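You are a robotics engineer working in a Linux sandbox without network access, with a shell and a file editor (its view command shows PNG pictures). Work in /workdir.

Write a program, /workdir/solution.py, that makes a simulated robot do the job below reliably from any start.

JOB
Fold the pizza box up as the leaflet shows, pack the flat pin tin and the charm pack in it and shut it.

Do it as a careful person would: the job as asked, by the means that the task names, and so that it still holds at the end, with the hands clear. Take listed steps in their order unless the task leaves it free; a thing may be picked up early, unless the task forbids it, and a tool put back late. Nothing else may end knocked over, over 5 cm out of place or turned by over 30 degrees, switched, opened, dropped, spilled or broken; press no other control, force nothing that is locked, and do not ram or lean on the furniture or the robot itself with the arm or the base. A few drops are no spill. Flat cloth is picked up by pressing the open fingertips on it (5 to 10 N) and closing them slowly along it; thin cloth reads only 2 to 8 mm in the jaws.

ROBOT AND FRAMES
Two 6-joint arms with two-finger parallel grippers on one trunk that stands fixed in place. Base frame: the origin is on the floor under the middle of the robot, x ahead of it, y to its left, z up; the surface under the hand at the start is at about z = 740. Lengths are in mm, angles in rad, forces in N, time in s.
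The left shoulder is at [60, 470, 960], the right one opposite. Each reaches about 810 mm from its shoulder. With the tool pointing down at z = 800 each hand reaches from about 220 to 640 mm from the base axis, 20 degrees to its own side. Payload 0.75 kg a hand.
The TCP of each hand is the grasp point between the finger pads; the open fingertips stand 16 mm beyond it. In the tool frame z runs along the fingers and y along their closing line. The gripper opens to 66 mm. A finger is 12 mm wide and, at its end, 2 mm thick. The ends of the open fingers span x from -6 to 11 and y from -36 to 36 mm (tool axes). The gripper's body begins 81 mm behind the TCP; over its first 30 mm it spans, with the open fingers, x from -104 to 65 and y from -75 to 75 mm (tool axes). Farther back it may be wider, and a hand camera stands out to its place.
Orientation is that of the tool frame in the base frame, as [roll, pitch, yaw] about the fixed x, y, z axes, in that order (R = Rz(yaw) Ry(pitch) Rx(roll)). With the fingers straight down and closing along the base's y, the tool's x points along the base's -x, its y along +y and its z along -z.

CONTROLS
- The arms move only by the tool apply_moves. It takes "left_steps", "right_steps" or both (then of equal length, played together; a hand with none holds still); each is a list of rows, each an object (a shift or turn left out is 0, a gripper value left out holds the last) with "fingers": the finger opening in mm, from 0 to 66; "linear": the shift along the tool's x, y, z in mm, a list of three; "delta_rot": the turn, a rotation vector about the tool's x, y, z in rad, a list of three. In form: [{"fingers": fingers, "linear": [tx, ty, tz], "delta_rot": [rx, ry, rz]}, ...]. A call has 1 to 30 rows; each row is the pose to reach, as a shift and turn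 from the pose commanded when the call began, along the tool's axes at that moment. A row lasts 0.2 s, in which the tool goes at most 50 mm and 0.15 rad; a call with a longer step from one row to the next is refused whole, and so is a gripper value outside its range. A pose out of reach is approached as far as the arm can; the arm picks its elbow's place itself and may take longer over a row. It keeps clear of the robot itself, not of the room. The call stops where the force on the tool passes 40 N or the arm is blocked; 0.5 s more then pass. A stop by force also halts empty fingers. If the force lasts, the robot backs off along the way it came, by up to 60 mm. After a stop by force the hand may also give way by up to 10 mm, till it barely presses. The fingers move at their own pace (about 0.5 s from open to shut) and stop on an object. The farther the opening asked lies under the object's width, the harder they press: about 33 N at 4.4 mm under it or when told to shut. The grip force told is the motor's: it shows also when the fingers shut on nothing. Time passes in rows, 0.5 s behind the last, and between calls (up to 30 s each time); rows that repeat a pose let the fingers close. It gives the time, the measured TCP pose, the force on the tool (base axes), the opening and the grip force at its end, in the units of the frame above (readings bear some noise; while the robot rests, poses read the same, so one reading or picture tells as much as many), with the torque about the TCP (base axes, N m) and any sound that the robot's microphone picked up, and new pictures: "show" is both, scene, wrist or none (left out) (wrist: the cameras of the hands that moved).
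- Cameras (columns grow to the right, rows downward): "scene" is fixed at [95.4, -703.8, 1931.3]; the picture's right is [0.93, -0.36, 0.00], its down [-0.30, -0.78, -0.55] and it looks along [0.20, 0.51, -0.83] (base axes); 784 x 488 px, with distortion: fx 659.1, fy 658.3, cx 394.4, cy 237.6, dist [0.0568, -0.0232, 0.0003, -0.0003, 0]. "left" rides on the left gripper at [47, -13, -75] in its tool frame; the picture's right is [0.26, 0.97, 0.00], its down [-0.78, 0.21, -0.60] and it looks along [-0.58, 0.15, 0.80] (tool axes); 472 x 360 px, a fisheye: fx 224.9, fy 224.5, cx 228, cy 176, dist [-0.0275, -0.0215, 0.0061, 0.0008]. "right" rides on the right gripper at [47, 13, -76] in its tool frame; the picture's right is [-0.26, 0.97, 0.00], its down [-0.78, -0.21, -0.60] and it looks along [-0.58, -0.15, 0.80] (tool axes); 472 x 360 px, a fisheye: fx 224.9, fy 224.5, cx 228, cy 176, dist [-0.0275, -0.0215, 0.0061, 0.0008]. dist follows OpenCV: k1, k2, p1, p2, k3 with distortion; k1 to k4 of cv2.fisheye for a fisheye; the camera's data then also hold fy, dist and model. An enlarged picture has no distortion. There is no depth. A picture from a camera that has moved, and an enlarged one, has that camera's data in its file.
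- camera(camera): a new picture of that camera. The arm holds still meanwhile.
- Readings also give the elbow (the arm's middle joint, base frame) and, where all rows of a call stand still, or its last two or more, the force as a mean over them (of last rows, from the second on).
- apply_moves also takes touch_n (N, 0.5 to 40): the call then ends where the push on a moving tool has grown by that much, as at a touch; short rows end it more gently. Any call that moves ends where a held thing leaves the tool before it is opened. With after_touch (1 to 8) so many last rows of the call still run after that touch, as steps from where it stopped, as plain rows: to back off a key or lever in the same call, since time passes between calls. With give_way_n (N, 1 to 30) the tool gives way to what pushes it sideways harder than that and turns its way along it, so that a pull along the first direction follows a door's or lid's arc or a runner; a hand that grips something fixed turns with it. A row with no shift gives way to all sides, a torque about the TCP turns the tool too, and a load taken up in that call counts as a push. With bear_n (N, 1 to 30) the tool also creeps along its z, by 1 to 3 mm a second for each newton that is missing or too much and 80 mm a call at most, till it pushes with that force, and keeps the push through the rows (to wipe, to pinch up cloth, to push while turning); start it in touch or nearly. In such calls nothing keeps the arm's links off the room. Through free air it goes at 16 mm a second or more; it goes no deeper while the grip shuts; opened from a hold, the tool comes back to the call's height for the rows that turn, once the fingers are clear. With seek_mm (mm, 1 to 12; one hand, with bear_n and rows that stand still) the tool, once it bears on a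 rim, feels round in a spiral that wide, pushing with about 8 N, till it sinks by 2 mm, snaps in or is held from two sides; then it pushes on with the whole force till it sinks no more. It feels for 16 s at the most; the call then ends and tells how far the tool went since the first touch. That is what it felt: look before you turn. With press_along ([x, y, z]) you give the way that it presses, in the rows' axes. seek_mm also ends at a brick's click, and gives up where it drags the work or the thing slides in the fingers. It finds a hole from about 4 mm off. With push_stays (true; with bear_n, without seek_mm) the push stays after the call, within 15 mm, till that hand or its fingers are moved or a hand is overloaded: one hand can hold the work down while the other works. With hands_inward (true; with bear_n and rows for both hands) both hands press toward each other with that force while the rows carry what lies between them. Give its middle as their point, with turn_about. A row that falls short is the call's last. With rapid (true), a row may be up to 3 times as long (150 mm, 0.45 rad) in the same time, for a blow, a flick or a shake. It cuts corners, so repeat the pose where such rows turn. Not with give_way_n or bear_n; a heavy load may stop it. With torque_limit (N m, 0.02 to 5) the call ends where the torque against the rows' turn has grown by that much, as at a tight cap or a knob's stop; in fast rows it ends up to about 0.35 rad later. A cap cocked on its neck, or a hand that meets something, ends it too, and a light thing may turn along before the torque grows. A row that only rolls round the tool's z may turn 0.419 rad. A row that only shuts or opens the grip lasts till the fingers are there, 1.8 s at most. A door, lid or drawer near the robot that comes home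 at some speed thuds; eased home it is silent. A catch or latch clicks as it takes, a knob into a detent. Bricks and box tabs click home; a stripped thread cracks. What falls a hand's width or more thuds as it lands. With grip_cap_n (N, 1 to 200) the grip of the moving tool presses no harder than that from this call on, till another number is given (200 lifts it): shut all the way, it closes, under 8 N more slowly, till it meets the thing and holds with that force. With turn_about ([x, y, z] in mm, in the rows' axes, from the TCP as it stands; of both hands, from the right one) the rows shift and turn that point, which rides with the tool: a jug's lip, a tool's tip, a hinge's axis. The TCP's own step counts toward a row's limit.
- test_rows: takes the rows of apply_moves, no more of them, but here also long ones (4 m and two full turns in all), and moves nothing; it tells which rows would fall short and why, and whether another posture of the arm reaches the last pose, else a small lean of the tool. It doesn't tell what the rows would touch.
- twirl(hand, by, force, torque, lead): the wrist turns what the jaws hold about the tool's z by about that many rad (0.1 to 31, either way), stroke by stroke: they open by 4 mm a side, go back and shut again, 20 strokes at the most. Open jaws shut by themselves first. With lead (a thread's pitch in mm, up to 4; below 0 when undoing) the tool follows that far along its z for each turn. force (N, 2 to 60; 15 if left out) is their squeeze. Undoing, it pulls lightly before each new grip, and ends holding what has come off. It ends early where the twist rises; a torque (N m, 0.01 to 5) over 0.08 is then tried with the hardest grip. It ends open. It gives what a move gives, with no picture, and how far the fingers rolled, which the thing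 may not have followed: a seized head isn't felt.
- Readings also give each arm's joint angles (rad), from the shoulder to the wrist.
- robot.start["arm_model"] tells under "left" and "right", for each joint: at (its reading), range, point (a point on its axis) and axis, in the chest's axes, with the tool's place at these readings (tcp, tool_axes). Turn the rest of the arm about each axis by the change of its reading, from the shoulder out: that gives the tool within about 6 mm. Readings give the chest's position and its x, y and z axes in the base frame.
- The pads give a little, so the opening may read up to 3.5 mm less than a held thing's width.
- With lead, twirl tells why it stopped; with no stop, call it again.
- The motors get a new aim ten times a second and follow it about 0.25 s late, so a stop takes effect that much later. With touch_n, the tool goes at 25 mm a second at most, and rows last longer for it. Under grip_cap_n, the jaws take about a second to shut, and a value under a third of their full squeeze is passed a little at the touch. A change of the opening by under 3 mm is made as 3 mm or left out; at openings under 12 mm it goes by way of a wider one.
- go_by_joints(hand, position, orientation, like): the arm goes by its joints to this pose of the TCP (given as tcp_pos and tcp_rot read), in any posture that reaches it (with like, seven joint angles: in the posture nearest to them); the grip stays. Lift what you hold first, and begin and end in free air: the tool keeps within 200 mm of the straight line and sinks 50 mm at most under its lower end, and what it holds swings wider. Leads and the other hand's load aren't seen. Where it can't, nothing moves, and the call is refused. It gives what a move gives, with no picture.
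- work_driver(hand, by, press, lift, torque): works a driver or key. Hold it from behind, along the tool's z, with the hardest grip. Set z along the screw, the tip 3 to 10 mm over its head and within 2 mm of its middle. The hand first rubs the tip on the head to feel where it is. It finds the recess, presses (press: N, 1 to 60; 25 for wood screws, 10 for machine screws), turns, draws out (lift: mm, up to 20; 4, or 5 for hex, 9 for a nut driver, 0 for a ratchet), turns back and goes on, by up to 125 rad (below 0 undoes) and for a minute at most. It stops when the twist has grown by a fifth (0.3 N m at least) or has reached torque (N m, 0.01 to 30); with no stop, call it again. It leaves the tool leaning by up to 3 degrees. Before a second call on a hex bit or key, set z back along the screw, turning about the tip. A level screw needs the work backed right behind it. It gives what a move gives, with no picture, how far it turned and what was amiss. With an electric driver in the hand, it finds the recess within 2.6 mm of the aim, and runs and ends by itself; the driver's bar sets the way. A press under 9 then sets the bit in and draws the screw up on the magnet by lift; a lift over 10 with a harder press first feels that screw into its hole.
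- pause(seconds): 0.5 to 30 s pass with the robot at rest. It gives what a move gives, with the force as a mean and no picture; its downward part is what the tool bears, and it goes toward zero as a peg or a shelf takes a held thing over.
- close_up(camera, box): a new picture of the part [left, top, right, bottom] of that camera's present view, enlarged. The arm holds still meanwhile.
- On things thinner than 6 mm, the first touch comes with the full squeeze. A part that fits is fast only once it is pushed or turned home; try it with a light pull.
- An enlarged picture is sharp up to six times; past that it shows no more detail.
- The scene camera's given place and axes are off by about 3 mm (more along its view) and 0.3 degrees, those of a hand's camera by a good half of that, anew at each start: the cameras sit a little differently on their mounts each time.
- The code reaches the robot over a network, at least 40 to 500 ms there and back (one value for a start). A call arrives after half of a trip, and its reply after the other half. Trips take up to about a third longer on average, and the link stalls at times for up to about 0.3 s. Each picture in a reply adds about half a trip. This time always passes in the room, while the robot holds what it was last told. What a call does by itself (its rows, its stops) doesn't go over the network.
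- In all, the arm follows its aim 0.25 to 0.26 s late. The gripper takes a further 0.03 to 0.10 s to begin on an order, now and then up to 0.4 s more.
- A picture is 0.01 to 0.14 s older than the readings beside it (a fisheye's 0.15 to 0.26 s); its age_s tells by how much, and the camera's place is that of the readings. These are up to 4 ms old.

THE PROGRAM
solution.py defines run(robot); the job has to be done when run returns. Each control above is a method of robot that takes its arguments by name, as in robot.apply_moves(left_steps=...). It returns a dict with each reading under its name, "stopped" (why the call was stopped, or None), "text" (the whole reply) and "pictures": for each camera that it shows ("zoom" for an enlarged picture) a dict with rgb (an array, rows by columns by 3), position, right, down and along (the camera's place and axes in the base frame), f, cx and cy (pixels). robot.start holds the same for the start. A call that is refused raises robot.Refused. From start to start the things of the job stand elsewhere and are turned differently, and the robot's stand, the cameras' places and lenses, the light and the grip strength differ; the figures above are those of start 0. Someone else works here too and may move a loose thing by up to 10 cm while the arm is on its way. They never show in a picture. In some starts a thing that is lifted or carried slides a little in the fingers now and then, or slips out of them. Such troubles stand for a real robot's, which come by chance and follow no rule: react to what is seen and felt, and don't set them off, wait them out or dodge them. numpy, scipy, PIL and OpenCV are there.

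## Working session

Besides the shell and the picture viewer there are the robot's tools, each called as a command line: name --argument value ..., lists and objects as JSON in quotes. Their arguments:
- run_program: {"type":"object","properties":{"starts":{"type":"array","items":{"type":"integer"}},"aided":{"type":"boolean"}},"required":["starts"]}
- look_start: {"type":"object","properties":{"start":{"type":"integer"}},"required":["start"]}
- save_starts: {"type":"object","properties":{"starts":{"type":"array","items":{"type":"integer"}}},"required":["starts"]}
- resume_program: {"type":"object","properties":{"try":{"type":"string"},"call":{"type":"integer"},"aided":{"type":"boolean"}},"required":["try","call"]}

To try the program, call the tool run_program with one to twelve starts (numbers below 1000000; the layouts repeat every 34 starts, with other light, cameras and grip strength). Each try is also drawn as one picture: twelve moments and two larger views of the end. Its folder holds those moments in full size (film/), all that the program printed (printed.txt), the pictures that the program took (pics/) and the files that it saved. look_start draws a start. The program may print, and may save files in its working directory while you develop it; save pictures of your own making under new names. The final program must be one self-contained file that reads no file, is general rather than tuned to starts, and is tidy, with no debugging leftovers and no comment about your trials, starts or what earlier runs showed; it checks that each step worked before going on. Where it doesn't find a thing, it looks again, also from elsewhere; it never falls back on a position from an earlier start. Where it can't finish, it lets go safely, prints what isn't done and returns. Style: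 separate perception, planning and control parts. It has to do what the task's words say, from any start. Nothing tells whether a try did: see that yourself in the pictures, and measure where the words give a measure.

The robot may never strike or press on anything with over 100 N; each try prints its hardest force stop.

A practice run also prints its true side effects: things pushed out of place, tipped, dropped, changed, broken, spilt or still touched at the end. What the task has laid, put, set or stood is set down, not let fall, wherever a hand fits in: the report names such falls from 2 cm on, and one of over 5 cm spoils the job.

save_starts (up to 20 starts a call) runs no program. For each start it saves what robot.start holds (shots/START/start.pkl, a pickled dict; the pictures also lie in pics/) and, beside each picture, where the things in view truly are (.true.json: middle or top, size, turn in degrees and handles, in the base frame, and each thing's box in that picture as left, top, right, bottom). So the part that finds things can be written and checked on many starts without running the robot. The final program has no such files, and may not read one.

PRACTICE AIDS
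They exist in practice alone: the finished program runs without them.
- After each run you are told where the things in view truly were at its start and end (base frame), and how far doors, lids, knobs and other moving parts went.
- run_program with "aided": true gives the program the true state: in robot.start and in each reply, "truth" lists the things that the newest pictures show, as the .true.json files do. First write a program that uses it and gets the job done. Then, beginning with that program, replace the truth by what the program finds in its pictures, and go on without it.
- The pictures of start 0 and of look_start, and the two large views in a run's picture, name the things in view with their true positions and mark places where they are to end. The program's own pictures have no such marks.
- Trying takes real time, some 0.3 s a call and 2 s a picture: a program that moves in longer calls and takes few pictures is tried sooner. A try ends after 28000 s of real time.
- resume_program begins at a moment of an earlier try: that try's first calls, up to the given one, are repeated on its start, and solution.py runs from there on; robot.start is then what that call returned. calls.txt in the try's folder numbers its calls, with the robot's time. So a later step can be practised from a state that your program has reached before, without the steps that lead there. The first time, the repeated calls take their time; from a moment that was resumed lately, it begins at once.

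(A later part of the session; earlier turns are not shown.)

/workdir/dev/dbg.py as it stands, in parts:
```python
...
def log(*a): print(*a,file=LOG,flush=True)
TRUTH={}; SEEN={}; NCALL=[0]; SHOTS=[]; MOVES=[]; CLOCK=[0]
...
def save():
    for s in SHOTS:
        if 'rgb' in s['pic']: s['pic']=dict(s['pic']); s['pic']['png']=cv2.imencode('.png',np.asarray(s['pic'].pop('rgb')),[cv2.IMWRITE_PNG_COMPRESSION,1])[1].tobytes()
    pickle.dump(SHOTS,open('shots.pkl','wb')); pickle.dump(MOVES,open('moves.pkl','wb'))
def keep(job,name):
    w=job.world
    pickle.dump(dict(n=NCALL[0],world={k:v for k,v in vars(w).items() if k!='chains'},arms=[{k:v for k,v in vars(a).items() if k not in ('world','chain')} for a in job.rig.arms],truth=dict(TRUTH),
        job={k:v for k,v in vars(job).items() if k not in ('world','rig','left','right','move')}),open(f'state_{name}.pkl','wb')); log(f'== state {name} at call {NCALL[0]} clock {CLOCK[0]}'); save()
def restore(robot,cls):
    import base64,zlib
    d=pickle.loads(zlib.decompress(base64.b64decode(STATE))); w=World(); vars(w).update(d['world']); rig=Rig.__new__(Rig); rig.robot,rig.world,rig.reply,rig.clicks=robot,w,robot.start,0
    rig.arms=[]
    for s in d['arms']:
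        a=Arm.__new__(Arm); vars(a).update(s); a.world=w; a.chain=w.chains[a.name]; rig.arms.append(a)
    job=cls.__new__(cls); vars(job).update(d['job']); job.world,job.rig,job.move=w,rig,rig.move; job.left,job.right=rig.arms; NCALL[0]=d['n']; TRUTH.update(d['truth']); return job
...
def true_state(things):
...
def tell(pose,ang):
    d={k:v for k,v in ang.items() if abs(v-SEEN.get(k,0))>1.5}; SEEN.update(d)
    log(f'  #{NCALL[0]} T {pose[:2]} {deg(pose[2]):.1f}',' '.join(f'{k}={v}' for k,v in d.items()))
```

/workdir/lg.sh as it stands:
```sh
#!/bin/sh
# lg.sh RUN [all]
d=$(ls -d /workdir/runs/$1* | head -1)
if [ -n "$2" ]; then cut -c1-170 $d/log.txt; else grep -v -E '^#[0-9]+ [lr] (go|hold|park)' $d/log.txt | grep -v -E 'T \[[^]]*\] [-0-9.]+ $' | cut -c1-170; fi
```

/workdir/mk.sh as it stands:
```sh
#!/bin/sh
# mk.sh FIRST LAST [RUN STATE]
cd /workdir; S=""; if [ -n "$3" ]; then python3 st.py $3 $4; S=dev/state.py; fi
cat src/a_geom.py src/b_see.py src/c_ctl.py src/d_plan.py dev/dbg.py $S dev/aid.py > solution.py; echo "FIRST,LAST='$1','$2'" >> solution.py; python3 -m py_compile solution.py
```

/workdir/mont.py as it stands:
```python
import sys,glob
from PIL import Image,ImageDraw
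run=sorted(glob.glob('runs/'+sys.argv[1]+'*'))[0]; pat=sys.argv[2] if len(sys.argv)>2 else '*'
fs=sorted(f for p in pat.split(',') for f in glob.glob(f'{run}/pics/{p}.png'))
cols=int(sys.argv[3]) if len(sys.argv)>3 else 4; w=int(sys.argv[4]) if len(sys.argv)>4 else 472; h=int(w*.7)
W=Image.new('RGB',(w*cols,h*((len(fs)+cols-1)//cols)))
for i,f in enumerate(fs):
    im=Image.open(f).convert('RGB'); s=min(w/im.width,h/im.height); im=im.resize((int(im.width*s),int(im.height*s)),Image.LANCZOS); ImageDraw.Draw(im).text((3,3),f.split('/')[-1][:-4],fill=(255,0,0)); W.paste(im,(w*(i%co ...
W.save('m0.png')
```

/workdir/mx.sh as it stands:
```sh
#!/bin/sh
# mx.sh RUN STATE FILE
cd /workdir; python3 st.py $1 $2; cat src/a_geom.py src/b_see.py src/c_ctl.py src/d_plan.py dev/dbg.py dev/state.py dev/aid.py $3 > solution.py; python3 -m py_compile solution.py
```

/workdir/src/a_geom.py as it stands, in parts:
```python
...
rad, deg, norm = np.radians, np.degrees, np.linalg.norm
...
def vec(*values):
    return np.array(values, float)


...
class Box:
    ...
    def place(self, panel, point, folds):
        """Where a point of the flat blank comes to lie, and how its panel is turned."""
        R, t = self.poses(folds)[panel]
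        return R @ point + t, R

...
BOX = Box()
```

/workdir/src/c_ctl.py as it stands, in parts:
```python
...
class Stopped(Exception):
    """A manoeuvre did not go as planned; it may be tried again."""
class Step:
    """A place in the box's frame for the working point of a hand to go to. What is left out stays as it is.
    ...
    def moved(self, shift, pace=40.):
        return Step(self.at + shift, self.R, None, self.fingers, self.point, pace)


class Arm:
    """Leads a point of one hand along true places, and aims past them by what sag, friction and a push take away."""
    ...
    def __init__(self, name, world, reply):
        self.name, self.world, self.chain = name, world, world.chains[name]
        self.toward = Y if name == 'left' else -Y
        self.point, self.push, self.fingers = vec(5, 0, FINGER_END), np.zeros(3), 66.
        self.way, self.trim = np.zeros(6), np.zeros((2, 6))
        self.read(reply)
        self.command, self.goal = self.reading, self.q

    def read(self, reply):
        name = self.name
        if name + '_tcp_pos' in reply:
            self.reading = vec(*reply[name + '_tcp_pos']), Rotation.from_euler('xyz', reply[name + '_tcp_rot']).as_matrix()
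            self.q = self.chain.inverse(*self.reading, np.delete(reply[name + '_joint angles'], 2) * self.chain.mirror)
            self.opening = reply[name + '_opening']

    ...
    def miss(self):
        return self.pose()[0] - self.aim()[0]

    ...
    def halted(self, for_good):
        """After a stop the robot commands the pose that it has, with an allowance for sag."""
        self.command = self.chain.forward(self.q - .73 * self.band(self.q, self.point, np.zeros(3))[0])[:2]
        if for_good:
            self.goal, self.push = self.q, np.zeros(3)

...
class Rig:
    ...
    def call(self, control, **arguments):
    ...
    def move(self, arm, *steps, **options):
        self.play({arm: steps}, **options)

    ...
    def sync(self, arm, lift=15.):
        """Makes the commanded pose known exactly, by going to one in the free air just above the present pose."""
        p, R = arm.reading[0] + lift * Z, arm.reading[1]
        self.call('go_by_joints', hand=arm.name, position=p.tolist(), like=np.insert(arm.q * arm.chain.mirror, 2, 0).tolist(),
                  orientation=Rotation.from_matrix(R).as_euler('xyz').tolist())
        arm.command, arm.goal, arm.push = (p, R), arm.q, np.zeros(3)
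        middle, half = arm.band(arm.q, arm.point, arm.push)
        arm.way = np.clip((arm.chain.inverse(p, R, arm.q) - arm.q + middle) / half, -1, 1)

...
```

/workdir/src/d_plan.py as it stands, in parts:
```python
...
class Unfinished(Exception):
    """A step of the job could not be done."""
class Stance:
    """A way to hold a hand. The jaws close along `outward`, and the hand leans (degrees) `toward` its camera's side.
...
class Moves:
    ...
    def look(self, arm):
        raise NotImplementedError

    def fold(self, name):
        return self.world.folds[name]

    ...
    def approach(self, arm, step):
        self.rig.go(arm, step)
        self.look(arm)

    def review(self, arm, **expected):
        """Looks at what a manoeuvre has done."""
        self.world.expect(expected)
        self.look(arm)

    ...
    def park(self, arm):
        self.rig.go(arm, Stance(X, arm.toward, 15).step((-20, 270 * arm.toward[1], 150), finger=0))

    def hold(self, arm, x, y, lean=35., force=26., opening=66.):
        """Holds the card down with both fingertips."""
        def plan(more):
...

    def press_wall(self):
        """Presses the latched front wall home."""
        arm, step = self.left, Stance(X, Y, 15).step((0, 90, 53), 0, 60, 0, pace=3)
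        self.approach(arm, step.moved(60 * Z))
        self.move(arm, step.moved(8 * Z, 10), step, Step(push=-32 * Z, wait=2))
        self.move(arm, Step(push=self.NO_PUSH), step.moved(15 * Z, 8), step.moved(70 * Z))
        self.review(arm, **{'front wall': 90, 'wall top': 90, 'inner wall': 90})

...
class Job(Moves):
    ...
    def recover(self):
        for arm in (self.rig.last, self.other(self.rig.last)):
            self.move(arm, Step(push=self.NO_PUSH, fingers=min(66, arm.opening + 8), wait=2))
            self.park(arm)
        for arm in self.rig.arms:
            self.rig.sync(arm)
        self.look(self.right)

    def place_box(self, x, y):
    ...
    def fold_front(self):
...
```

```bash
cd /workdir && ./lg.sh 077 all | tail -42 | head -24
```

```text
    self.rig.play({right: [Step(push=self.NO_PUSH), press.moved(vec(-20, 0, 30), 10), press.moved(vec(-40, -160, 90))],
    ~~~~~~~~~~~~~^^^^^^^^^^^^^^^^^^^^^^^^^^^^^^^^^^^^^^^^^^^^^^^^^^^^^^^^^^^^^^^^^^^^^^^^^^^^^^^^^^^^^^^^^^^^^^^^^^^^^^
                   left: [Step(wait=8), Step(push=self.NO_PUSH)]})
                   ^^^^^^^^^^^^^^^^^^^^^^^^^^^^^^^^^^^^^^^^^^^^^^^
  File "solution.py", line 1217, in play
    try: _play(self,plans,**kw)
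         ~~~~~^^^^^^^^^^^^^^^^^
  File "solution.py", line 633, in play
    raise Stopped(trouble)
<run_path>.Stopped: stopped in row 16 (right hand): the force on the tool passed its limit at 40 N (the readings are from after the stop); the commanded pose is now the m

During handling of the above exception, another exception occurred:

Traceback (most recent call last):
  File "solution.py", line 1298, in run
    log('=====',name); getattr(job,name)(); keep(job,name)
                       ~~~~~~~~~~~~~~~~~^^
  File "solution.py", line 1157, in fold_front
    self.achieve('fold the front wall and latch it', lambda: self.fold('front wall') > 80 and self.fold('wall top') > 70, roll)
    ~~~~~~~~~~~~^^^^^^^^^^^^^^^^^^^^^^^^^^^^^^^^^^^^^^^^^^^^^^^^^^^^^^^^^^^^^^^^^^^^^^^^^^^^^^^^^^^^^^^^^^^^^^^^^^^^^^^^^^^^^^^
  File "solution.py", line 1080, in achieve
    self.recover()
    ~~~~~~~~~~~~^^
  File "solution.py", line 1087, in recover
```

View /workdir/runs/077_start22/film.png

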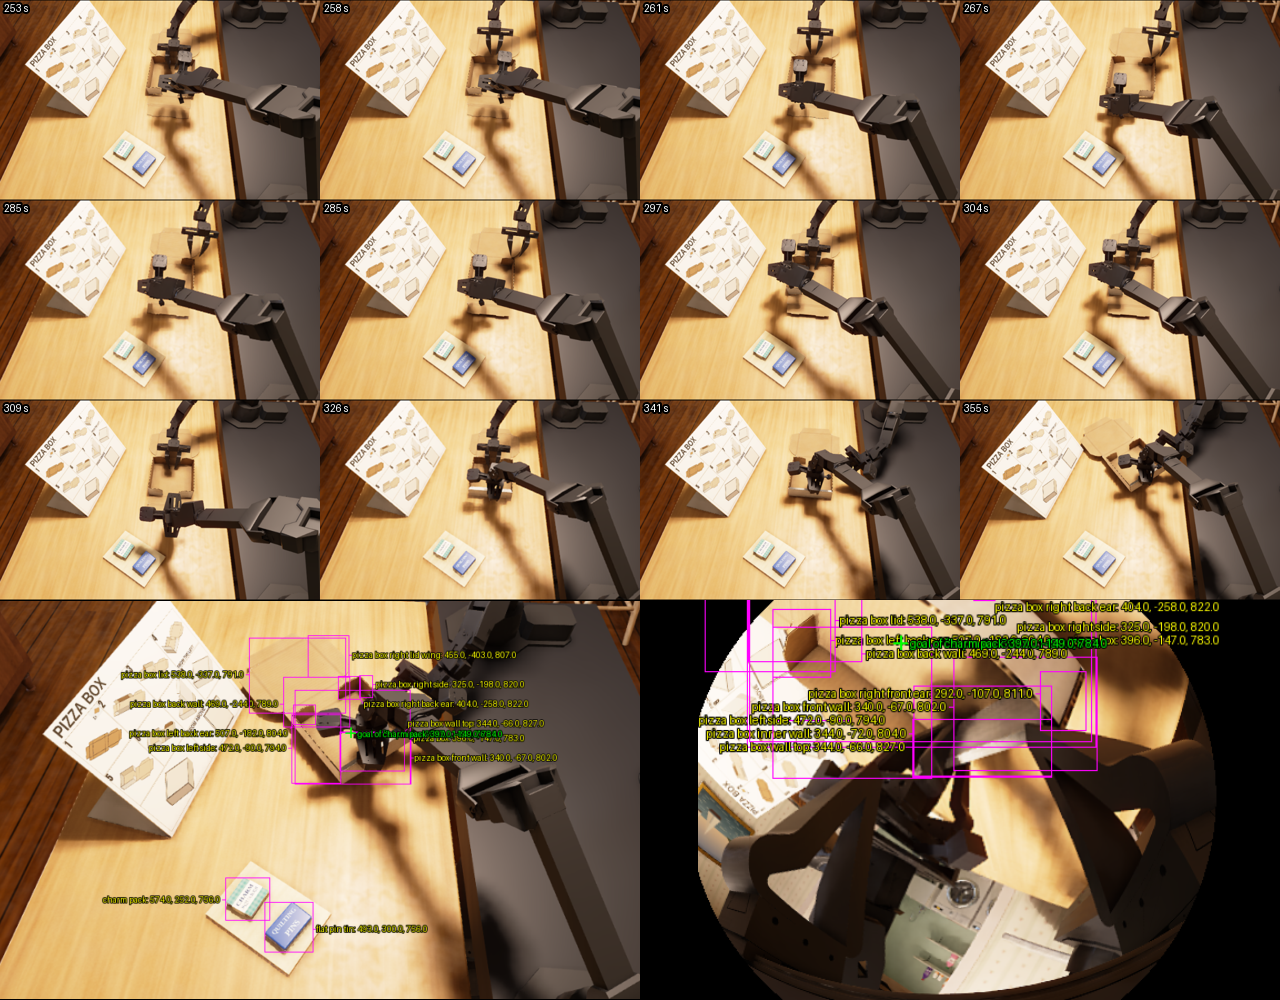

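```bash
cd /workdir && grep -A14 '#160 l' runs/077_start22/log.txt | cut -c1-200; grep -E '^#17[0-9]|!#17' runs/077_start22/log.txt | cut -c1-200; cat runs/047*/log.txt | cut -c1-220 | head -50
```

```text
  !#170 stopped in row 16 (right hand): the force on the tool passed its limit | row 16 (right hand): the force on the tool passed its limit at 40 N (the readings are from after the stop); the command
#170 r latch [-106.   28.  105.] err [0. 0. 0.] F [-2. -9.  4.] o 0.0
#170 l latch [-35.  57.  39.] err [0. 0. 0.] F [-3.  3.  1.] o 19.8
#171 r recover [-106.   28.  105.] err [0.3 1.1 0.2] F [ 2.  7. -4.] o 8.5
  !#172 stopped in row 4 (right hand): the force on the tool passed its limit  |  force on the tool passed its limit at 40 N (the readings are from after the stop) (hand on the other arm); the command
#172 r go [-99. -22. 122.] err [0. 0. 0.] F [ -5. -10.   2.] o 65.5
#181 l squeeze aim [-8.9 87.6 23.6] err [0.2 1.3 1.6] rot [ 0.2 -0.   0. ] F [-13.9  20.3   6.6] o 8.7
9.0
#182 r rel aim [  0.2 -75.  103.4] err [-0.4  1.2  0.1] rot [ 0.1 -0.1 -0.2] F [-2.4 -1.2 -7.1] o 43.6
35 True right hand would fall short: row 12 (row 12: the arm would meet the other arm; short by 6.0 mm and 0.0 rad; another posture of the arm reaches the last pose)
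45 True every row is in reach
#185 r come aim [-76.  90.  62.] err [ 0.5 -0.3 -0.3] rot [ 0.1 -0.2 -0.2] F [ -5.4 -11.4   4.2] o 0.0
  #186 T box=[418.0, -95.0, 742.0] 179.0 0 inner wall=115.6 wall top=64.1 -side=88.1 -back ear=88.5 front wall=90.3 -front ear=89.8 +front ear=89.8 +side=88.1 +back ear=90.0
== state come at call 186
#187 r touch aim [-76.  90.  54.] err [1.2 0.6 1.9] rot [ 0.2 -0.2 -0.2] F [ -5.6 -14.9   6.1] o 0.0
#188 r F10 aim [-76.  90.  53.] err [1.7 1.3 2.7] rot [ 0.7 -0.1 -0.5] F [-1.8 -2.2 10.1] o 0.0
None
#190 r F17 aim [-76.  90.  53.] err [1.9 1.7 2.4] rot [ 0.6 -0.1 -0.3] F [-3.2 -5.6 17.7] o 0.0
None
#192 r F24 aim [-76.  90.  53.] err [2.1 2.  2. ] rot [ 0.8  0.1 -0.3] F [-1.7 -3.3 24.4] o 0.0
None
  #193 T box=[418.0, -95.0, 742.0] 178.0 1 inner wall=111.8 wall top=68.1
#194 r F30 aim [-76.  90.  53.] err [2.3 2.3 1.2] rot [ 1.   0.2 -0.4] F [ -5.6 -15.5  31.3] o 0.0
None
  #195 T box=[418.0, -95.0, 743.0] 178.0 1 inner wall=100.5 wall top=79.9
  !#196  | heard: click, click None
  #197 T box=[418.0, -95.0, 742.0] 178.0 0
== state front at call 203
```

```bash
cd /workdir && sed -n '/^#154/,/^#170/p' runs/077_start22/log.txt | cut -c1-200; tail -22 runs/077_start22/calls.txt | cut -c1-150; python3 mont.py 077 '*right' 4 400; ls runs/077_start22/pics | tail
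```

```text
#154 l go [-10. 218.  64.] err [ 0.6  0.6 -0.4] F [ 2. -2.  4.] o 0.0
  #156 T [ 409.5 -102.3] -1.9 
#158 l roll_over [-10.  92.  94.] err [1.8 1.5 1.3] F [-9. 12.  3.] o 13.0
  !#159 stopped in row 20 (left hand): the held thing left the tool; the comma | stopped in row 20 (left hand): the held thing left the tool; the commanded pose is now the measured one
  !#160 stopped in row 4 (left hand): the held thing left the tool; the comman | stopped in row 4 (left hand): the held thing left the tool; the commanded pose is now the measured one
#161 l roll_over [-10.  89.  29.] err [ 1.4 -1.1  3.2] F [-11.  18.   3.] o 12.9
#162 l latch [-9. 88. 30.] err [-0.   0.1  2.1] F [-12.  18.   5.] o 13.2
#163 r go [-116. -130.  103.] err [1.6 2.  0.8] F [2. 2. 4.] o 0.0
#165 r latch [-106.   30.   93.] err [ 0.4 -0.1  2. ] F [ -2. -12.   3.] o 0.0
  #167 T [ 410.6 -102. ] -1.7 side-=89.6 side+=89.6 front ear-=89.5 front wall=88.8 wall top=77.7 inner wall=90.9
#168 r latch [-76.  90.  53.] err [-0.2  4.8  1.5] F [ -5. -11.  26.] o 0.0
#169 r latch [-76.  90.  53.] err [-0.3  4.8  1.4] F [ -6. -11.  29.] o 0.0
#169 l latch [-9. 88. 23.] err [ 0.3 -0.3  4.7] F [-11.  16.  21.] o 14.2
  !#170 stopped in row 16 (right hand): the force on the tool passed its limit | row 16 (right hand): the force on the tool passed its limit at 40 N (the readings are from after the stop); the command
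#170 r latch [-106.   28.  105.] err [0. 0. 0.] F [-2. -9.  4.] o 0.0
151 303.9 s apply_moves
152 304.2 s camera
153 304.8 s camera
154 308.8 s apply_moves
155 309.1 s camera
156 309.6 s camera
157 316.7 s apply_moves
158 319.0 s apply_moves
159 324.2 s apply_moves
160 326.2 s apply_moves
161 330.1 s apply_moves
162 332.3 s apply_moves
163 337.5 s apply_moves
164 338.6 s go_by_joints
165 340.5 s apply_moves
166 340.8 s camera
167 341.3 s camera
168 345.6 s apply_moves
169 347.8 s apply_moves
170 351.9 s apply_moves
171 353.4 s apply_moves
172 355.1 s apply_moves
184_left.json
184_left.png
186_scene.json
186_scene.png
187_left.json
187_left.png
198_scene.json
198_scene.png
199_right.json
199_right.png
```

```bash
cd /workdir && ls dev | tr '\n' ' '; cat st.py; cat > dev/x20.py <<'E'
class Exp(Aided):
    def peek(self):
        r=self.rig.call('camera',camera='left'); tell(*true_state(TRUTH))
    def roll_over(self):
        arm, stance, names = self.left, Stance(Y, -X, 8, 5), ('front wall', 'wall top', 'inner wall')
        keep(self,'preroll')
        def step(folds, **more):
            total, folds = sum(folds), dict(zip(names, folds))
            at, R = BOX.place('inner wall', vec(-10, 189 if total > 77 else 200, -1.2), folds)
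            at = np.maximum(at + 1.2 * Y - (total <= 77) * vec(0, 2.5, 11), (-np.inf, -np.inf, 4))
            span = max(BOX.place('front wall', vec(0, 149, 0), folds)[0][1] + np.interp(total, (240, 268), (2, 0)) - at[1], 0)
            tilt = np.clip(np.arctan2(at[2] - 28, span), 0, rad(35)) if total > 120 else rad(35)
            push = vec(0, -2, -6) * np.interp(total, (110, 180, 240, 265), (0, 1, 1, 0))
            return Stance(Y, -X, np.interp(total,(100,200),(8,28)), 8).step(at, deg(tilt), min(span / np.cos(tilt), 66), -1, push=push, **more)
        self.approach(arm, step([self.fold(n) for n in names]).moved(20 * Y + 60 * Z))
        wall, top, inner = now = [self.fold(n) for n in names]
        self.move(arm, step(now).moved(20 * Y, 15), step(now).moved(5 * Y, 10),
                  *[step((a, top + 6, inner + 6), pace=8) for a in np.linspace(wall, 90, 18)], grip_cap_n=200)
        self.move(arm, *[step(f, pace=6) for f in np.linspace((90, top + 6, inner + 6), (90, 66, 114), 25)], Step(fingers=0, wait=4))
        self.peek(); keep(self,'rolled')
        if norm(arm.miss()) > 9 or arm.opening > 11: raise Unfinished('roll')
    def latch(self):
        arm=self.left
        self.park(self.right)
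        def step(tilt,z,**more): return Stance(Y,-X,28+abs(tilt)/2,8).step((-10,93,z),tilt,0,0,**more)
        self.move(arm,step(0,16,fingers=15,wait=2),step(0,32,fingers=13,pace=5),step(0,32,wait=4)); self.peek(); keep(self,'high')
        for t in (-8,-16,-24):
            self.move(arm,step(t,31,push=-16*Z,pace=6,wait=1)); self.peek()
        self.move(arm,Step(push=self.NO_PUSH),Step(fingers=30,wait=2),step(0,110,fingers=30)); self.peek()
        raise Unfinished('done')
def run(robot):
    job=restore(robot,Exp)
    try: job.fold_front()
    except Exception: log(traceback.format_exc()[-200:]); save()
E
./mx.sh 073 fold_ears dev/x20.py
```

```text
aid.py dbg.py dry.py e1.py e10.py e11.py e12.py e13.py e14.py e15.py e16.py e17.py e18.py e19.py e2.py e20.py e21.py e22.py e23.py e24.py e25.py e26.py e27.py e28.py e3.py e4.py e5.py e6.py e7.py e8.py e9.py f1.py f2.py f3.py f4.py f5.py f6.py f7.py f8.py fit0.pkl fit1.py fit2.py fit22.pkl fit5.pkl kin.py lib0.py lib1.py plot.py see0.py state.py t1.py t10.py t11.py t2.py t3.py t4.py t5.py t6.py t7.py t8.py t9.py x1.py x2.py x3.py x4.py import sys,glob,base64,zlib,pickle
f=sorted(glob.glob(f'/workdir/runs/{sys.argv[1]}*/state_{sys.argv[2]}.pkl'))[0]; b=open(f,'rb').read()
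open('/workdir/dev/state.py','w').write('STATE=%r\n'%base64.b64encode(zlib.compress(b)).decode()); print(f.split('/')[-2],'call',pickle.loads(b)['n'])
073_start22 call 125
```

resume_program --try "073_start22" --call 125 --aided true

```text
start 22: the program ran to its end; ended at 335 s after 38 calls; force stops 0; side effects: swap box is still touched; swap box front is still touched; swap box inner is still touched; picture: runs/078_start22/film.png
truly, at the start (base frame, mm): pizza box middle [440.0, -40.0, 741.0], turned -180.0 degrees; flat pin tin middle [493.0, 300.0, 756.0], turned -125.0 degrees; pizza box inside top [440.0, -42.0, 743.0], turned -180.0 degrees; charm pack middle [574.0, 252.0, 756.0], turned -116.0 degrees; pizza box inner wall middle [440.0, 136.0, 741.0], turned to 0.0 degrees (shut 90.0, open 0.0); notions board middle [533.0, 276.0, 744.0], turned -121.0 degrees; pizza box wall top middle [440.0, 109.0, 741.0], turned to -0.0 degrees (shut 90.0, open 0.0); pizza box right side middle [324.0, -40.0, 741.0], turned to 0.0 degrees (shut 90.0, open 0.0); pizza box right back ear middle [324.0, -161.0, 741.0], turned to 0.0 degrees (shut 90.0, open 0.0); pizza box front wall middle [440.0, 81.0, 741.0], turned to -0.0 degrees (shut 90.0, open 0.0); pizza box back wall middle [440.0, -162.0, 741.0], turned to -0.0 degrees (shut 90.0, open 0.0); pizza box right front ear middle [324.0, 82.0, 741.0], turned to -0.0 degrees (shut 90.0, open 0.0); pizza box left front ear middle [556.0, 82.0, 741.0], turned to -0.0 degrees (shut 90.0, open 0.0); pizza box right lid wing middle [334.0, -281.0, 741.0], turned to 0.0 degrees (shut 90.0, open 0.0); pizza box lid middle [440.0, -278.0, 741.0], turned to 0.0 degrees (shut 90.0, open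 0.0); pizza box left side middle [556.0, -40.0, 741.0], turned to 0.0 degrees (shut 90.0, open 0.0)
truly, at the end (base frame, mm): pizza box middle [412.0, -103.0, 741.0], turned 178.0 degrees; flat pin tin middle [493.0, 300.0, 756.0], turned -125.0 degrees; pizza box inside top [412.0, -105.0, 743.0], turned 178.0 degrees; charm pack middle [574.0, 252.0, 756.0], turned -116.0 degrees; pizza box wall top middle [416.0, -10.0, 790.0], turned to 96.6 degrees (shut 90.0, open 0.0); pizza box inner wall middle [415.0, -22.0, 767.0], turned to 61.4 degrees (shut 90.0, open 0.0); pizza box front wall middle [416.0, -7.0, 766.0], turned to 89.6 degrees (shut 90.0, open 0.0); pizza box right front ear middle [353.0, -8.0, 766.0], turned to 89.6 degrees (shut 90.0, open 0.0); pizza box back wall middle [407.0, -225.0, 742.0], turned to 0.7 degrees (shut 90.0, open 0.0); pizza box left back ear middle [472.0, -200.0, 766.0], turned to 87.0 degrees (shut 90.0, open 0.0); pizza box right back ear middle [344.0, -196.0, 766.0], turned to 85.4 degrees (shut 90.0, open 0.0); pizza box left side middle [503.0, -107.0, 766.0], turned to 90.0 degrees (shut 90.0, open 0.0); pizza box right side middle [321.0, -100.0, 766.0], turned to 90.0 degrees (shut 90.0, open 0.0); pizza box lid middle [403.0, -341.0, 742.0], turned to -0.9 degrees (shut 90.0, open 0.0); pizza box left lid wing middle [509.0, -348.0, 742.0], turned to 1.3 degrees (shut 90.0, open 0.0); pizza box right lid wing middle [297.0, -340.0, 742.0], turned to 1.3 degrees (shut 90.0, open 0.0)
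truly, parts that move: pizza box inner wall turns from 90 (shut) to 0 (open) degrees: 0 at the start, 0 to 61.4 on the way, 61.4 at the end; pizza box wall top turns from 90 (shut) to 0 (open) degrees: -0 at the start, -0 to 97.7 on the way, 96.6 at the end; pizza box right side turns from 90 (shut) to 0 (open) degrees: 0 at the start, 0 to 90 on the way, 90 at the end; pizza box right back ear turns from 90 (shut) to 0 (open) degrees: 0 at the start, 0 to 85.5 on the way, 85.4 at the end; pizza box front wall turns from 90 (shut) to 0 (open) degrees: -0 at the start, -0 to 89.9 on the way, 89.6 at the end; pizza box back wall turns from 90 (shut) to 0 (open) degrees: -0 at the start, -0 to 0.8 on the way, 0.7 at the end; pizza box right front ear turns from 90 (shut) to 0 (open) degrees: -0 at the start, -0 to 89.9 on the way, 89.6 at the end; pizza box left front ear turns from 90 (shut) to 0 (open) degrees: -0 at the start, -0 to 90 on the way, 89.6 at the end
```

```bash
cd /workdir && sed -n '/^#154/,$p' runs/078_start22/log.txt | cut -c1-200
```

```text
#154 l go [-10. 218.  64.] err [ 0.6 -0.3  0.4] F [ 2. -2.  4.] o 0.0
  #156 T [ 409.6 -102.6] -1.7 
#158 l roll_over [-10.  92.  94.] err [1.5 1.1 0. ] F [-7. 13.  4.] o 10.0
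  !#159 stopped in row 30 (left hand): the held thing left the tool; the comma | stopped in row 30 (left hand): the held thing left the tool; the commanded pose is now the measured one
  !#160 stopped in row 1 (left hand): the held thing left the tool; the comman | stopped in row 1 (left hand): the held thing left the tool; the commanded pose is now the measured one
  !#161 stopped in row 6 (left hand): the held thing left the tool; the comman | stopped in row 6 (left hand): the held thing left the tool; the commanded pose is now the measured one
#162 l roll_over [-10.  89.  17.] err [ 0.7 -5.6 10.8] F [  6. -15.  -1.] o 18.0
  #163 T [ 411.9 -103.8] -2.1 side-=90.0 side+=90.0 front ear-=89.6 front wall=89.6 wall top=96.6 inner wall=61.4
== state rolled at call 163 clock 334.7
line 1320, in roll_over
    if norm(arm.miss()) > 9 or arm.opening > 11: raise Unfinished('roll')
                                                 ^^^^^^^^^^^^^^^^^^^^^^^^
<run_path>.Unfinished: roll
```

```bash
cd /workdir && cat > dev/x21.py <<'E'
class Exp(Aided):
    def peek(self):
        r=self.rig.call('camera',camera='left'); tell(*true_state(TRUTH))
    def clasp(self,tilt,depth,gap,**more):
        """outer pad on the wall's top corner, fingertips depth below it"""
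        t=rad(tilt); at=vec(-10,98,51)-depth*vec(0,np.sin(t),np.cos(t))
        return Stance(Y,-X,28+abs(tilt)/2,8).step(at,tilt,gap,1,**more)
    def latch(self):
        arm=self.left; step=self.clasp
        self.park(self.right)
        for i in range(3):
            o=arm.opening+2; d=34
            wide=(o-10)*d/22+10+d*.26
            self.move(arm,step(-15,d,wide,fingers=wide+4,pace=6),Step(fingers=0,wait=4),grip_cap_n=200); self.peek()
            self.move(arm,step(-8,d,10+d*.14,fingers=0,pace=6,wait=1)); self.peek()
            self.move(arm,step(2,d,10,fingers=0,pace=6,wait=1)); self.peek()
            if arm.opening<10.5: break
        self.move(arm,step(0,d,13,wait=2),step(0,18,13,pace=5),Step(fingers=0,wait=4)); self.peek(); keep(self,'high')
        for t in (-8,-16,-24):
            self.move(arm,step(t,18,10-18*np.sin(rad(t)),fingers=0,push=-16*Z,pace=6,wait=1)); self.peek()
        self.move(arm,Step(push=self.NO_PUSH),Step(fingers=30,wait=2),step(0,-60,30)); self.peek()
        raise Unfinished('done')
def run(robot):
    job=restore(robot,Exp)
    try: job.latch()
    except Exception: log(traceback.format_exc()[-200:]); save()
E
./mx.sh 078 rolled dev/x21.py
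```

```text
078_start22 call 163
```

resume_program --try "078_start22" --call 163 --aided true

```text
start 22: the program ran to its end; ended at 365 s after 17 calls; force stops 0; side effects: none; picture: runs/079_start22/film.png
truly, at the start (base frame, mm): pizza box middle [440.0, -40.0, 741.0], turned -180.0 degrees; flat pin tin middle [493.0, 300.0, 756.0], turned -125.0 degrees; pizza box inside top [440.0, -42.0, 743.0], turned -180.0 degrees; charm pack middle [574.0, 252.0, 756.0], turned -116.0 degrees; pizza box inner wall middle [440.0, 136.0, 741.0], turned to 0.0 degrees (shut 90.0, open 0.0); notions board middle [533.0, 276.0, 744.0], turned -121.0 degrees; pizza box wall top middle [440.0, 109.0, 741.0], turned to -0.0 degrees (shut 90.0, open 0.0); pizza box right side middle [324.0, -40.0, 741.0], turned to 0.0 degrees (shut 90.0, open 0.0); pizza box right back ear middle [324.0, -161.0, 741.0], turned to 0.0 degrees (shut 90.0, open 0.0); pizza box front wall middle [440.0, 81.0, 741.0], turned to -0.0 degrees (shut 90.0, open 0.0); pizza box back wall middle [440.0, -162.0, 741.0], turned to -0.0 degrees (shut 90.0, open 0.0); pizza box right front ear middle [324.0, 82.0, 741.0], turned to -0.0 degrees (shut 90.0, open 0.0); pizza box left front ear middle [556.0, 82.0, 741.0], turned to -0.0 degrees (shut 90.0, open 0.0); pizza box right lid wing middle [334.0, -281.0, 741.0], turned to 0.0 degrees (shut 90.0, open 0.0); pizza box lid middle [440.0, -278.0, 741.0], turned to 0.0 degrees (shut 90.0, open 0.0); pizza box left side middle [556.0, -40.0, 741.0], turned to 0.0 degrees (shut 90.0, open 0.0)
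truly, at the end (base frame, mm): pizza box middle [411.0, -101.0, 742.0], turned 179.0 degrees; flat pin tin middle [493.0, 300.0, 756.0], turned -125.0 degrees; pizza box inside top [411.0, -103.0, 743.0], turned 179.0 degrees; charm pack middle [574.0, 252.0, 756.0], turned -116.0 degrees; pizza box wall top middle [413.0, -8.0, 791.0], turned to 78.4 degrees (shut 90.0, open 0.0); pizza box inner wall middle [413.0, -11.0, 768.0], turned to 100.6 degrees (shut 90.0, open 0.0); pizza box front wall middle [413.0, -4.0, 766.0], turned to 89.5 degrees (shut 90.0, open 0.0); pizza box right front ear middle [350.0, -7.0, 767.0], turned to 89.6 degrees (shut 90.0, open 0.0); pizza box right side middle [319.0, -100.0, 766.0], turned to 88.7 degrees (shut 90.0, open 0.0); pizza box left side middle [503.0, -103.0, 766.0], turned to 88.7 degrees (shut 90.0, open 0.0); pizza box lid middle [408.0, -338.0, 742.0], turned to -0.8 degrees (shut 90.0, open 0.0); pizza box lid flap middle [406.0, -450.0, 742.0], turned to 0.5 degrees (shut 90.0, open 0.0); pizza box right lid wing middle [301.0, -340.0, 742.0], turned to 1.3 degrees (shut 90.0, open 0.0); pizza box right back ear middle [345.0, -196.0, 767.0], turned to 85.1 degrees (shut 90.0, open 0.0); pizza box left lid wing middle [514.0, -343.0, 742.0], turned to 1.2 degrees (shut 90.0, open 0.0); pizza box left back ear middle [474.0, -197.0, 767.0], turned to 86.6 degrees (shut 90.0, open 0.0)
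truly, parts that move: pizza box inner wall turns from 90 (shut) to 0 (open) degrees: 0 at the start, 0 to 110.4 on the way, 100.6 at the end; pizza box wall top turns from 90 (shut) to 0 (open) degrees: -0 at the start, -0 to 97.7 on the way, 78.4 at the end; pizza box right side turns from 90 (shut) to 0 (open) degrees: 0 at the start, 0 to 90 on the way, 88.7 at the end; pizza box right back ear turns from 90 (shut) to 0 (open) degrees: 0 at the start, 0 to 85.5 on the way, 85.1 at the end; pizza box front wall turns from 90 (shut) to 0 (open) degrees: -0 at the start, -0 to 90.5 on the way, 89.5 at the end; pizza box back wall turns from 90 (shut) to 0 (open) degrees: -0 at the start, -0 to 0.8 on the way, 0.7 at the end; pizza box right front ear turns from 90 (shut) to 0 (open) degrees: -0 at the start, -0 to 90 on the way, 89.6 at the end; pizza box left front ear turns from 90 (shut) to 0 (open) degrees: -0 at the start, -0 to 90 on the way, 89.6 at the end
```

```bash
cd /workdir && cut -c1-150 runs/079_start22/log.txt
```

```text
#164 r go [ -20. -270.  150.] err [0.9 1.  2.6] F [12.  2. -2.] o 65.7
#165 l latch [-10. 107.  18.] err [ 3.  -3.2  7.2] F [-8. 19.  7.] o 13.0
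  #166 T [ 414.9 -110. ] -2.5 side-=90.0 side+=90.0 front ear-=90.0 front ear+=90.0 back ear-=85.2 back ear+=86.8 front wall=90.5 wall top=69.7 inner 
#167 l latch [-10. 103.  17.] err [ 1.5 -3.9  6.8] F [  8. -20.  -5.] o 9.4
  #168 T [ 413.4 -105.1] -3.1 
#169 l latch [-10.  97.  17.] err [ 0.7 -1.7  3.9] F [  8. -17.  -5.] o 8.4
  #170 T [ 414.  -106.1] -2.3 
#171 l latch [-10.  98.  33.] err [ 0.9 -0.5  1.4] F [ 2. -3. -6.] o 10.9
  #172 T [ 414.3 -103.7] -2.4 inner wall=104.9
== state high at call 172 clock 352.4
#173 l latch [-10. 100.  33.] err [ -5.2   2.6 -11. ] F [-6. 16.  6.] o 9.9
  #174 T [ 410.8 -100.5] -0.9 side-=88.4 side+=88.4 wall top=71.6 inner wall=108.5
#175 l latch [-10. 103.  34.] err [-3.5  1.6 -9. ] F [-6. 21.  9.] o 13.7
  #176 T [ 411.  -101.3] -1.2 wall top=76.5 inner wall=103.8
#177 l latch [-10. 105.  35.] err [-3.1  1.9 -9.8] F [-5. 20.  9.] o 18.3
  #178 T [ 410.  -100.8] -0.6 wall top=78.5 inner wall=101.9
#179 l latch [-10.  98. 111.] err [ 1.1 -0.7  3.6] F [  9. -21.  -2.] o 30.0
  #180 T [ 411.2 -101.6] -0.9 
recent call last):
  File "solution.py", line 1324, in run
    try: job.latch()
         ~~~~~~~~~^^
  File "solution.py", line 1321, in latch
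    raise Unfinished('done')
<run_path>.Unfinished: done
```

```bash
cd /workdir && python3 - <<'E'
s=open('src/d_plan.py').read()
a=s.index("    def roll_over(self):"); b=s.index("    def press_wall(self):")
s=s[:a]+'''    def roll_over(self):
        """Gets a finger under the lifted front strip, stands the front wall up and rolls the strip over the ears."""
        arm, names = self.left, ('front wall', 'wall top', 'inner wall')

        def step(folds, **more):
            total, folds = sum(folds), dict(zip(names, folds))
            at = BOX.place('inner wall', vec(-10, 189 if total > 77 else 200, -1.2), folds)[0]
            at = np.maximum(at + 1.2 * Y - (total <= 77) * vec(0, 2.5, 11), (-np.inf, -np.inf, 4))
            span = max(BOX.place('front wall', vec(0, 149, 0), folds)[0][1] + 2 - at[1], 0)
            tilt = np.clip(np.arctan2(at[2] - 28, span), 0, rad(35)) if total > 120 else rad(35)
            return Stance(Y, -X, np.interp(total, (100, 200), (8, 28)), 8).step(
                at, deg(tilt), min(span / np.cos(tilt), 66), -1, push=vec(0, -2, -6) * np.interp(total, (110, 180), (0, 1)), **more)
        self.approach(arm, step([self.fold(n) for n in names]).moved(20 * Y + 60 * Z))
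        wall, top, inner = now = [self.fold(n) for n in names]
        upright, level, down = (90, top + 6, inner + 6), (90, 80, inner + 12), (90, 92, max(62, inner + 12))
        self.move(arm, step(now).moved(20 * Y, 15), step(now).moved(5 * Y, 10),
                  *[step((a, *upright[1:]), pace=8) for a in np.linspace(wall, 90, 18)], grip_cap_n=200)
        self.move(arm, *[step(f, pace=7) for f in np.r_[np.linspace(upright, level, 11), np.linspace(level, down, 9)]])
        if norm(arm.miss()) > 15:
            raise Stopped('the strip did not roll over')

    def latch(self):
        """Squeezes the rolled wall low down till its tabs are over their slots, and rocks the grip to work them in."""
        arm = self.left

        def step(tilt, thickness=10., **more):
            at = vec(-10, 98, 51) - 34 * vec(0, np.sin(rad(tilt)), np.cos(rad(tilt)))
            return Stance(Y, -X, 28 - tilt / 2, 8).step(at, tilt, thickness - 34 * np.sin(rad(tilt)), pace=6, **more)
        self.park(self.right)
        for _ in range(3):
            self.move(arm, step(-15, 27), Step(fingers=0, wait=4), step(0, fingers=0, push=-4 * Z, wait=1))
            if arm.opening < 10.5:
                break
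        self.move(arm, step(-20, fingers=0, push=-14 * Z, wait=2), Step(fingers=30, push=self.NO_PUSH, wait=2),
                  step(-8, 26).moved(6 * Y, 8), step(-8, 26).moved(6 * Y + 60 * Z, 15))
        self.park(arm)
        self.review(arm, **{'front wall': 90, 'wall top': 78, 'inner wall': 101, 'side+': 89, 'side-': 89})

'''+s[b:]
s=s.replace("""150), finger=0))
""","""150), finger=0))
        if arm.lost:
            self.rig.sync(arm)
""")
s=s.replace("""        for arm in self.rig.arms:
            self.rig.sync(arm)
        self.look(self.right)
""","""        self.look(self.right)
""")
s=s.replace("self.fold('wall top') > 70, roll","self.fold('wall top') > 66, roll")
open('src/d_plan.py','w').write(s)
s=open('src/c_ctl.py').read()
s=s.replace("self.command, self.goal = self.reading, self.q\n","self.command, self.goal, self.lost = self.reading, self.q, True\n")
s=s.replace("np.zeros(3))[0])[:2]\n","np.zeros(3))[0])[:2]\n        self.lost = True\n")
s=s.replace("arm.command, arm.goal, arm.push = (p, R), arm.q, np.zeros(3)","arm.command, arm.goal, arm.push, arm.lost = (p, R), arm.q, np.zeros(3), False")
open('src/c_ctl.py','w').write(s)
s=open('dev/dbg.py').read()
s=s.replace("a=Arm.__new__(Arm); vars","a=Arm.__new__(Arm); a.lost=False; vars")
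open('dev/dbg.py','w').write(s)
E
./mk.sh fold_front finish 073 fold_ears
```

```text
073_start22 call 125
```

resume_program --try "073_start22" --call 125 --aided true

```text
start 22: the program ran to its end; ended at 750 s after 205 calls; force stops 0; side effects: none; picture: runs/080_start22/film.png
truly, at the start (base frame, mm): pizza box middle [440.0, -40.0, 741.0], turned -180.0 degrees; flat pin tin middle [493.0, 300.0, 756.0], turned -125.0 degrees; pizza box inside top [440.0, -42.0, 743.0], turned -180.0 degrees; charm pack middle [574.0, 252.0, 756.0], turned -116.0 degrees; pizza box inner wall middle [440.0, 136.0, 741.0], turned to 0.0 degrees (shut 90.0, open 0.0); notions board middle [533.0, 276.0, 744.0], turned -121.0 degrees; pizza box wall top middle [440.0, 109.0, 741.0], turned to -0.0 degrees (shut 90.0, open 0.0); pizza box right side middle [324.0, -40.0, 741.0], turned to 0.0 degrees (shut 90.0, open 0.0); pizza box right back ear middle [324.0, -161.0, 741.0], turned to 0.0 degrees (shut 90.0, open 0.0); pizza box front wall middle [440.0, 81.0, 741.0], turned to -0.0 degrees (shut 90.0, open 0.0); pizza box back wall middle [440.0, -162.0, 741.0], turned to -0.0 degrees (shut 90.0, open 0.0); pizza box right front ear middle [324.0, 82.0, 741.0], turned to -0.0 degrees (shut 90.0, open 0.0); pizza box left front ear middle [556.0, 82.0, 741.0], turned to -0.0 degrees (shut 90.0, open 0.0); pizza box right lid wing middle [334.0, -281.0, 741.0], turned to 0.0 degrees (shut 90.0, open 0.0); pizza box lid middle [440.0, -278.0, 741.0], turned to 0.0 degrees (shut 90.0, open 0.0); pizza box left side middle [556.0, -40.0, 741.0], turned to 0.0 degrees (shut 90.0, open 0.0)
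truly, at the end (base frame, mm): pizza box middle [393.0, -41.0, 741.0], turned -175.0 degrees; pizza box wall top middle [385.0, 52.0, 790.0], turned to 91.6 degrees (shut 90.0, open 0.0); pizza box front wall middle [385.0, 55.0, 766.0], turned to 89.4 degrees (shut 90.0, open 0.0); pizza box back wall middle [402.0, -139.0, 766.0], turned to 87.5 degrees (shut 90.0, open 0.0); pizza box inner wall middle [385.0, 48.0, 766.0], turned to 87.5 degrees (shut 90.0, open 0.0); pizza box lid flap middle [386.0, 44.0, 767.0], turned to 86.3 degrees (shut 90.0, open 0.0); notions board middle [533.0, 276.0, 744.0], turned -121.0 degrees; pizza box lid middle [394.0, -48.0, 789.0], turned to 93.4 degrees (shut 90.0, open 0.0); pizza box right side middle [302.0, -49.0, 766.0], turned to 89.5 degrees (shut 90.0, open 0.0); pizza box left lid wing middle [479.0, -38.0, 770.0], turned to 94.3 degrees (shut 90.0, open 0.0); pizza box left side middle [484.0, -33.0, 766.0], turned to 89.7 degrees (shut 90.0, open 0.0); pizza box leaflet middle [790.0, -109.0, 873.0], turned -103.0 degrees
truly, parts that move: pizza box inner wall turns from 90 (shut) to 0 (open) degrees: 0 at the start, 0 to 108.9 on the way, 87.5 at the end; pizza box wall top turns from 90 (shut) to 0 (open) degrees: -0 at the start, -0 to 98 on the way, 91.6 at the end; pizza box right side turns from 90 (shut) to 0 (open) degrees: 0 at the start, 0 to 91.4 on the way, 89.5 at the end; pizza box right back ear turns from 90 (shut) to 0 (open) degrees: 0 at the start, 0 to 90 on the way, 89.4 at the end; pizza box front wall turns from 90 (shut) to 0 (open) degrees: -0 at the start, -0 to 90.5 on the way, 89.4 at the end; pizza box back wall turns from 90 (shut) to 0 (open) degrees: -0 at the start, -0.1 to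 90.5 on the way, 87.5 at the end; pizza box right front ear turns from 90 (shut) to 0 (open) degrees: -0 at the start, -0 to 91.3 on the way, 89.6 at the end; pizza box left front ear turns from 90 (shut) to 0 (open) degrees: -0 at the start, -0 to 91.3 on the way, 89.6 at the end
```

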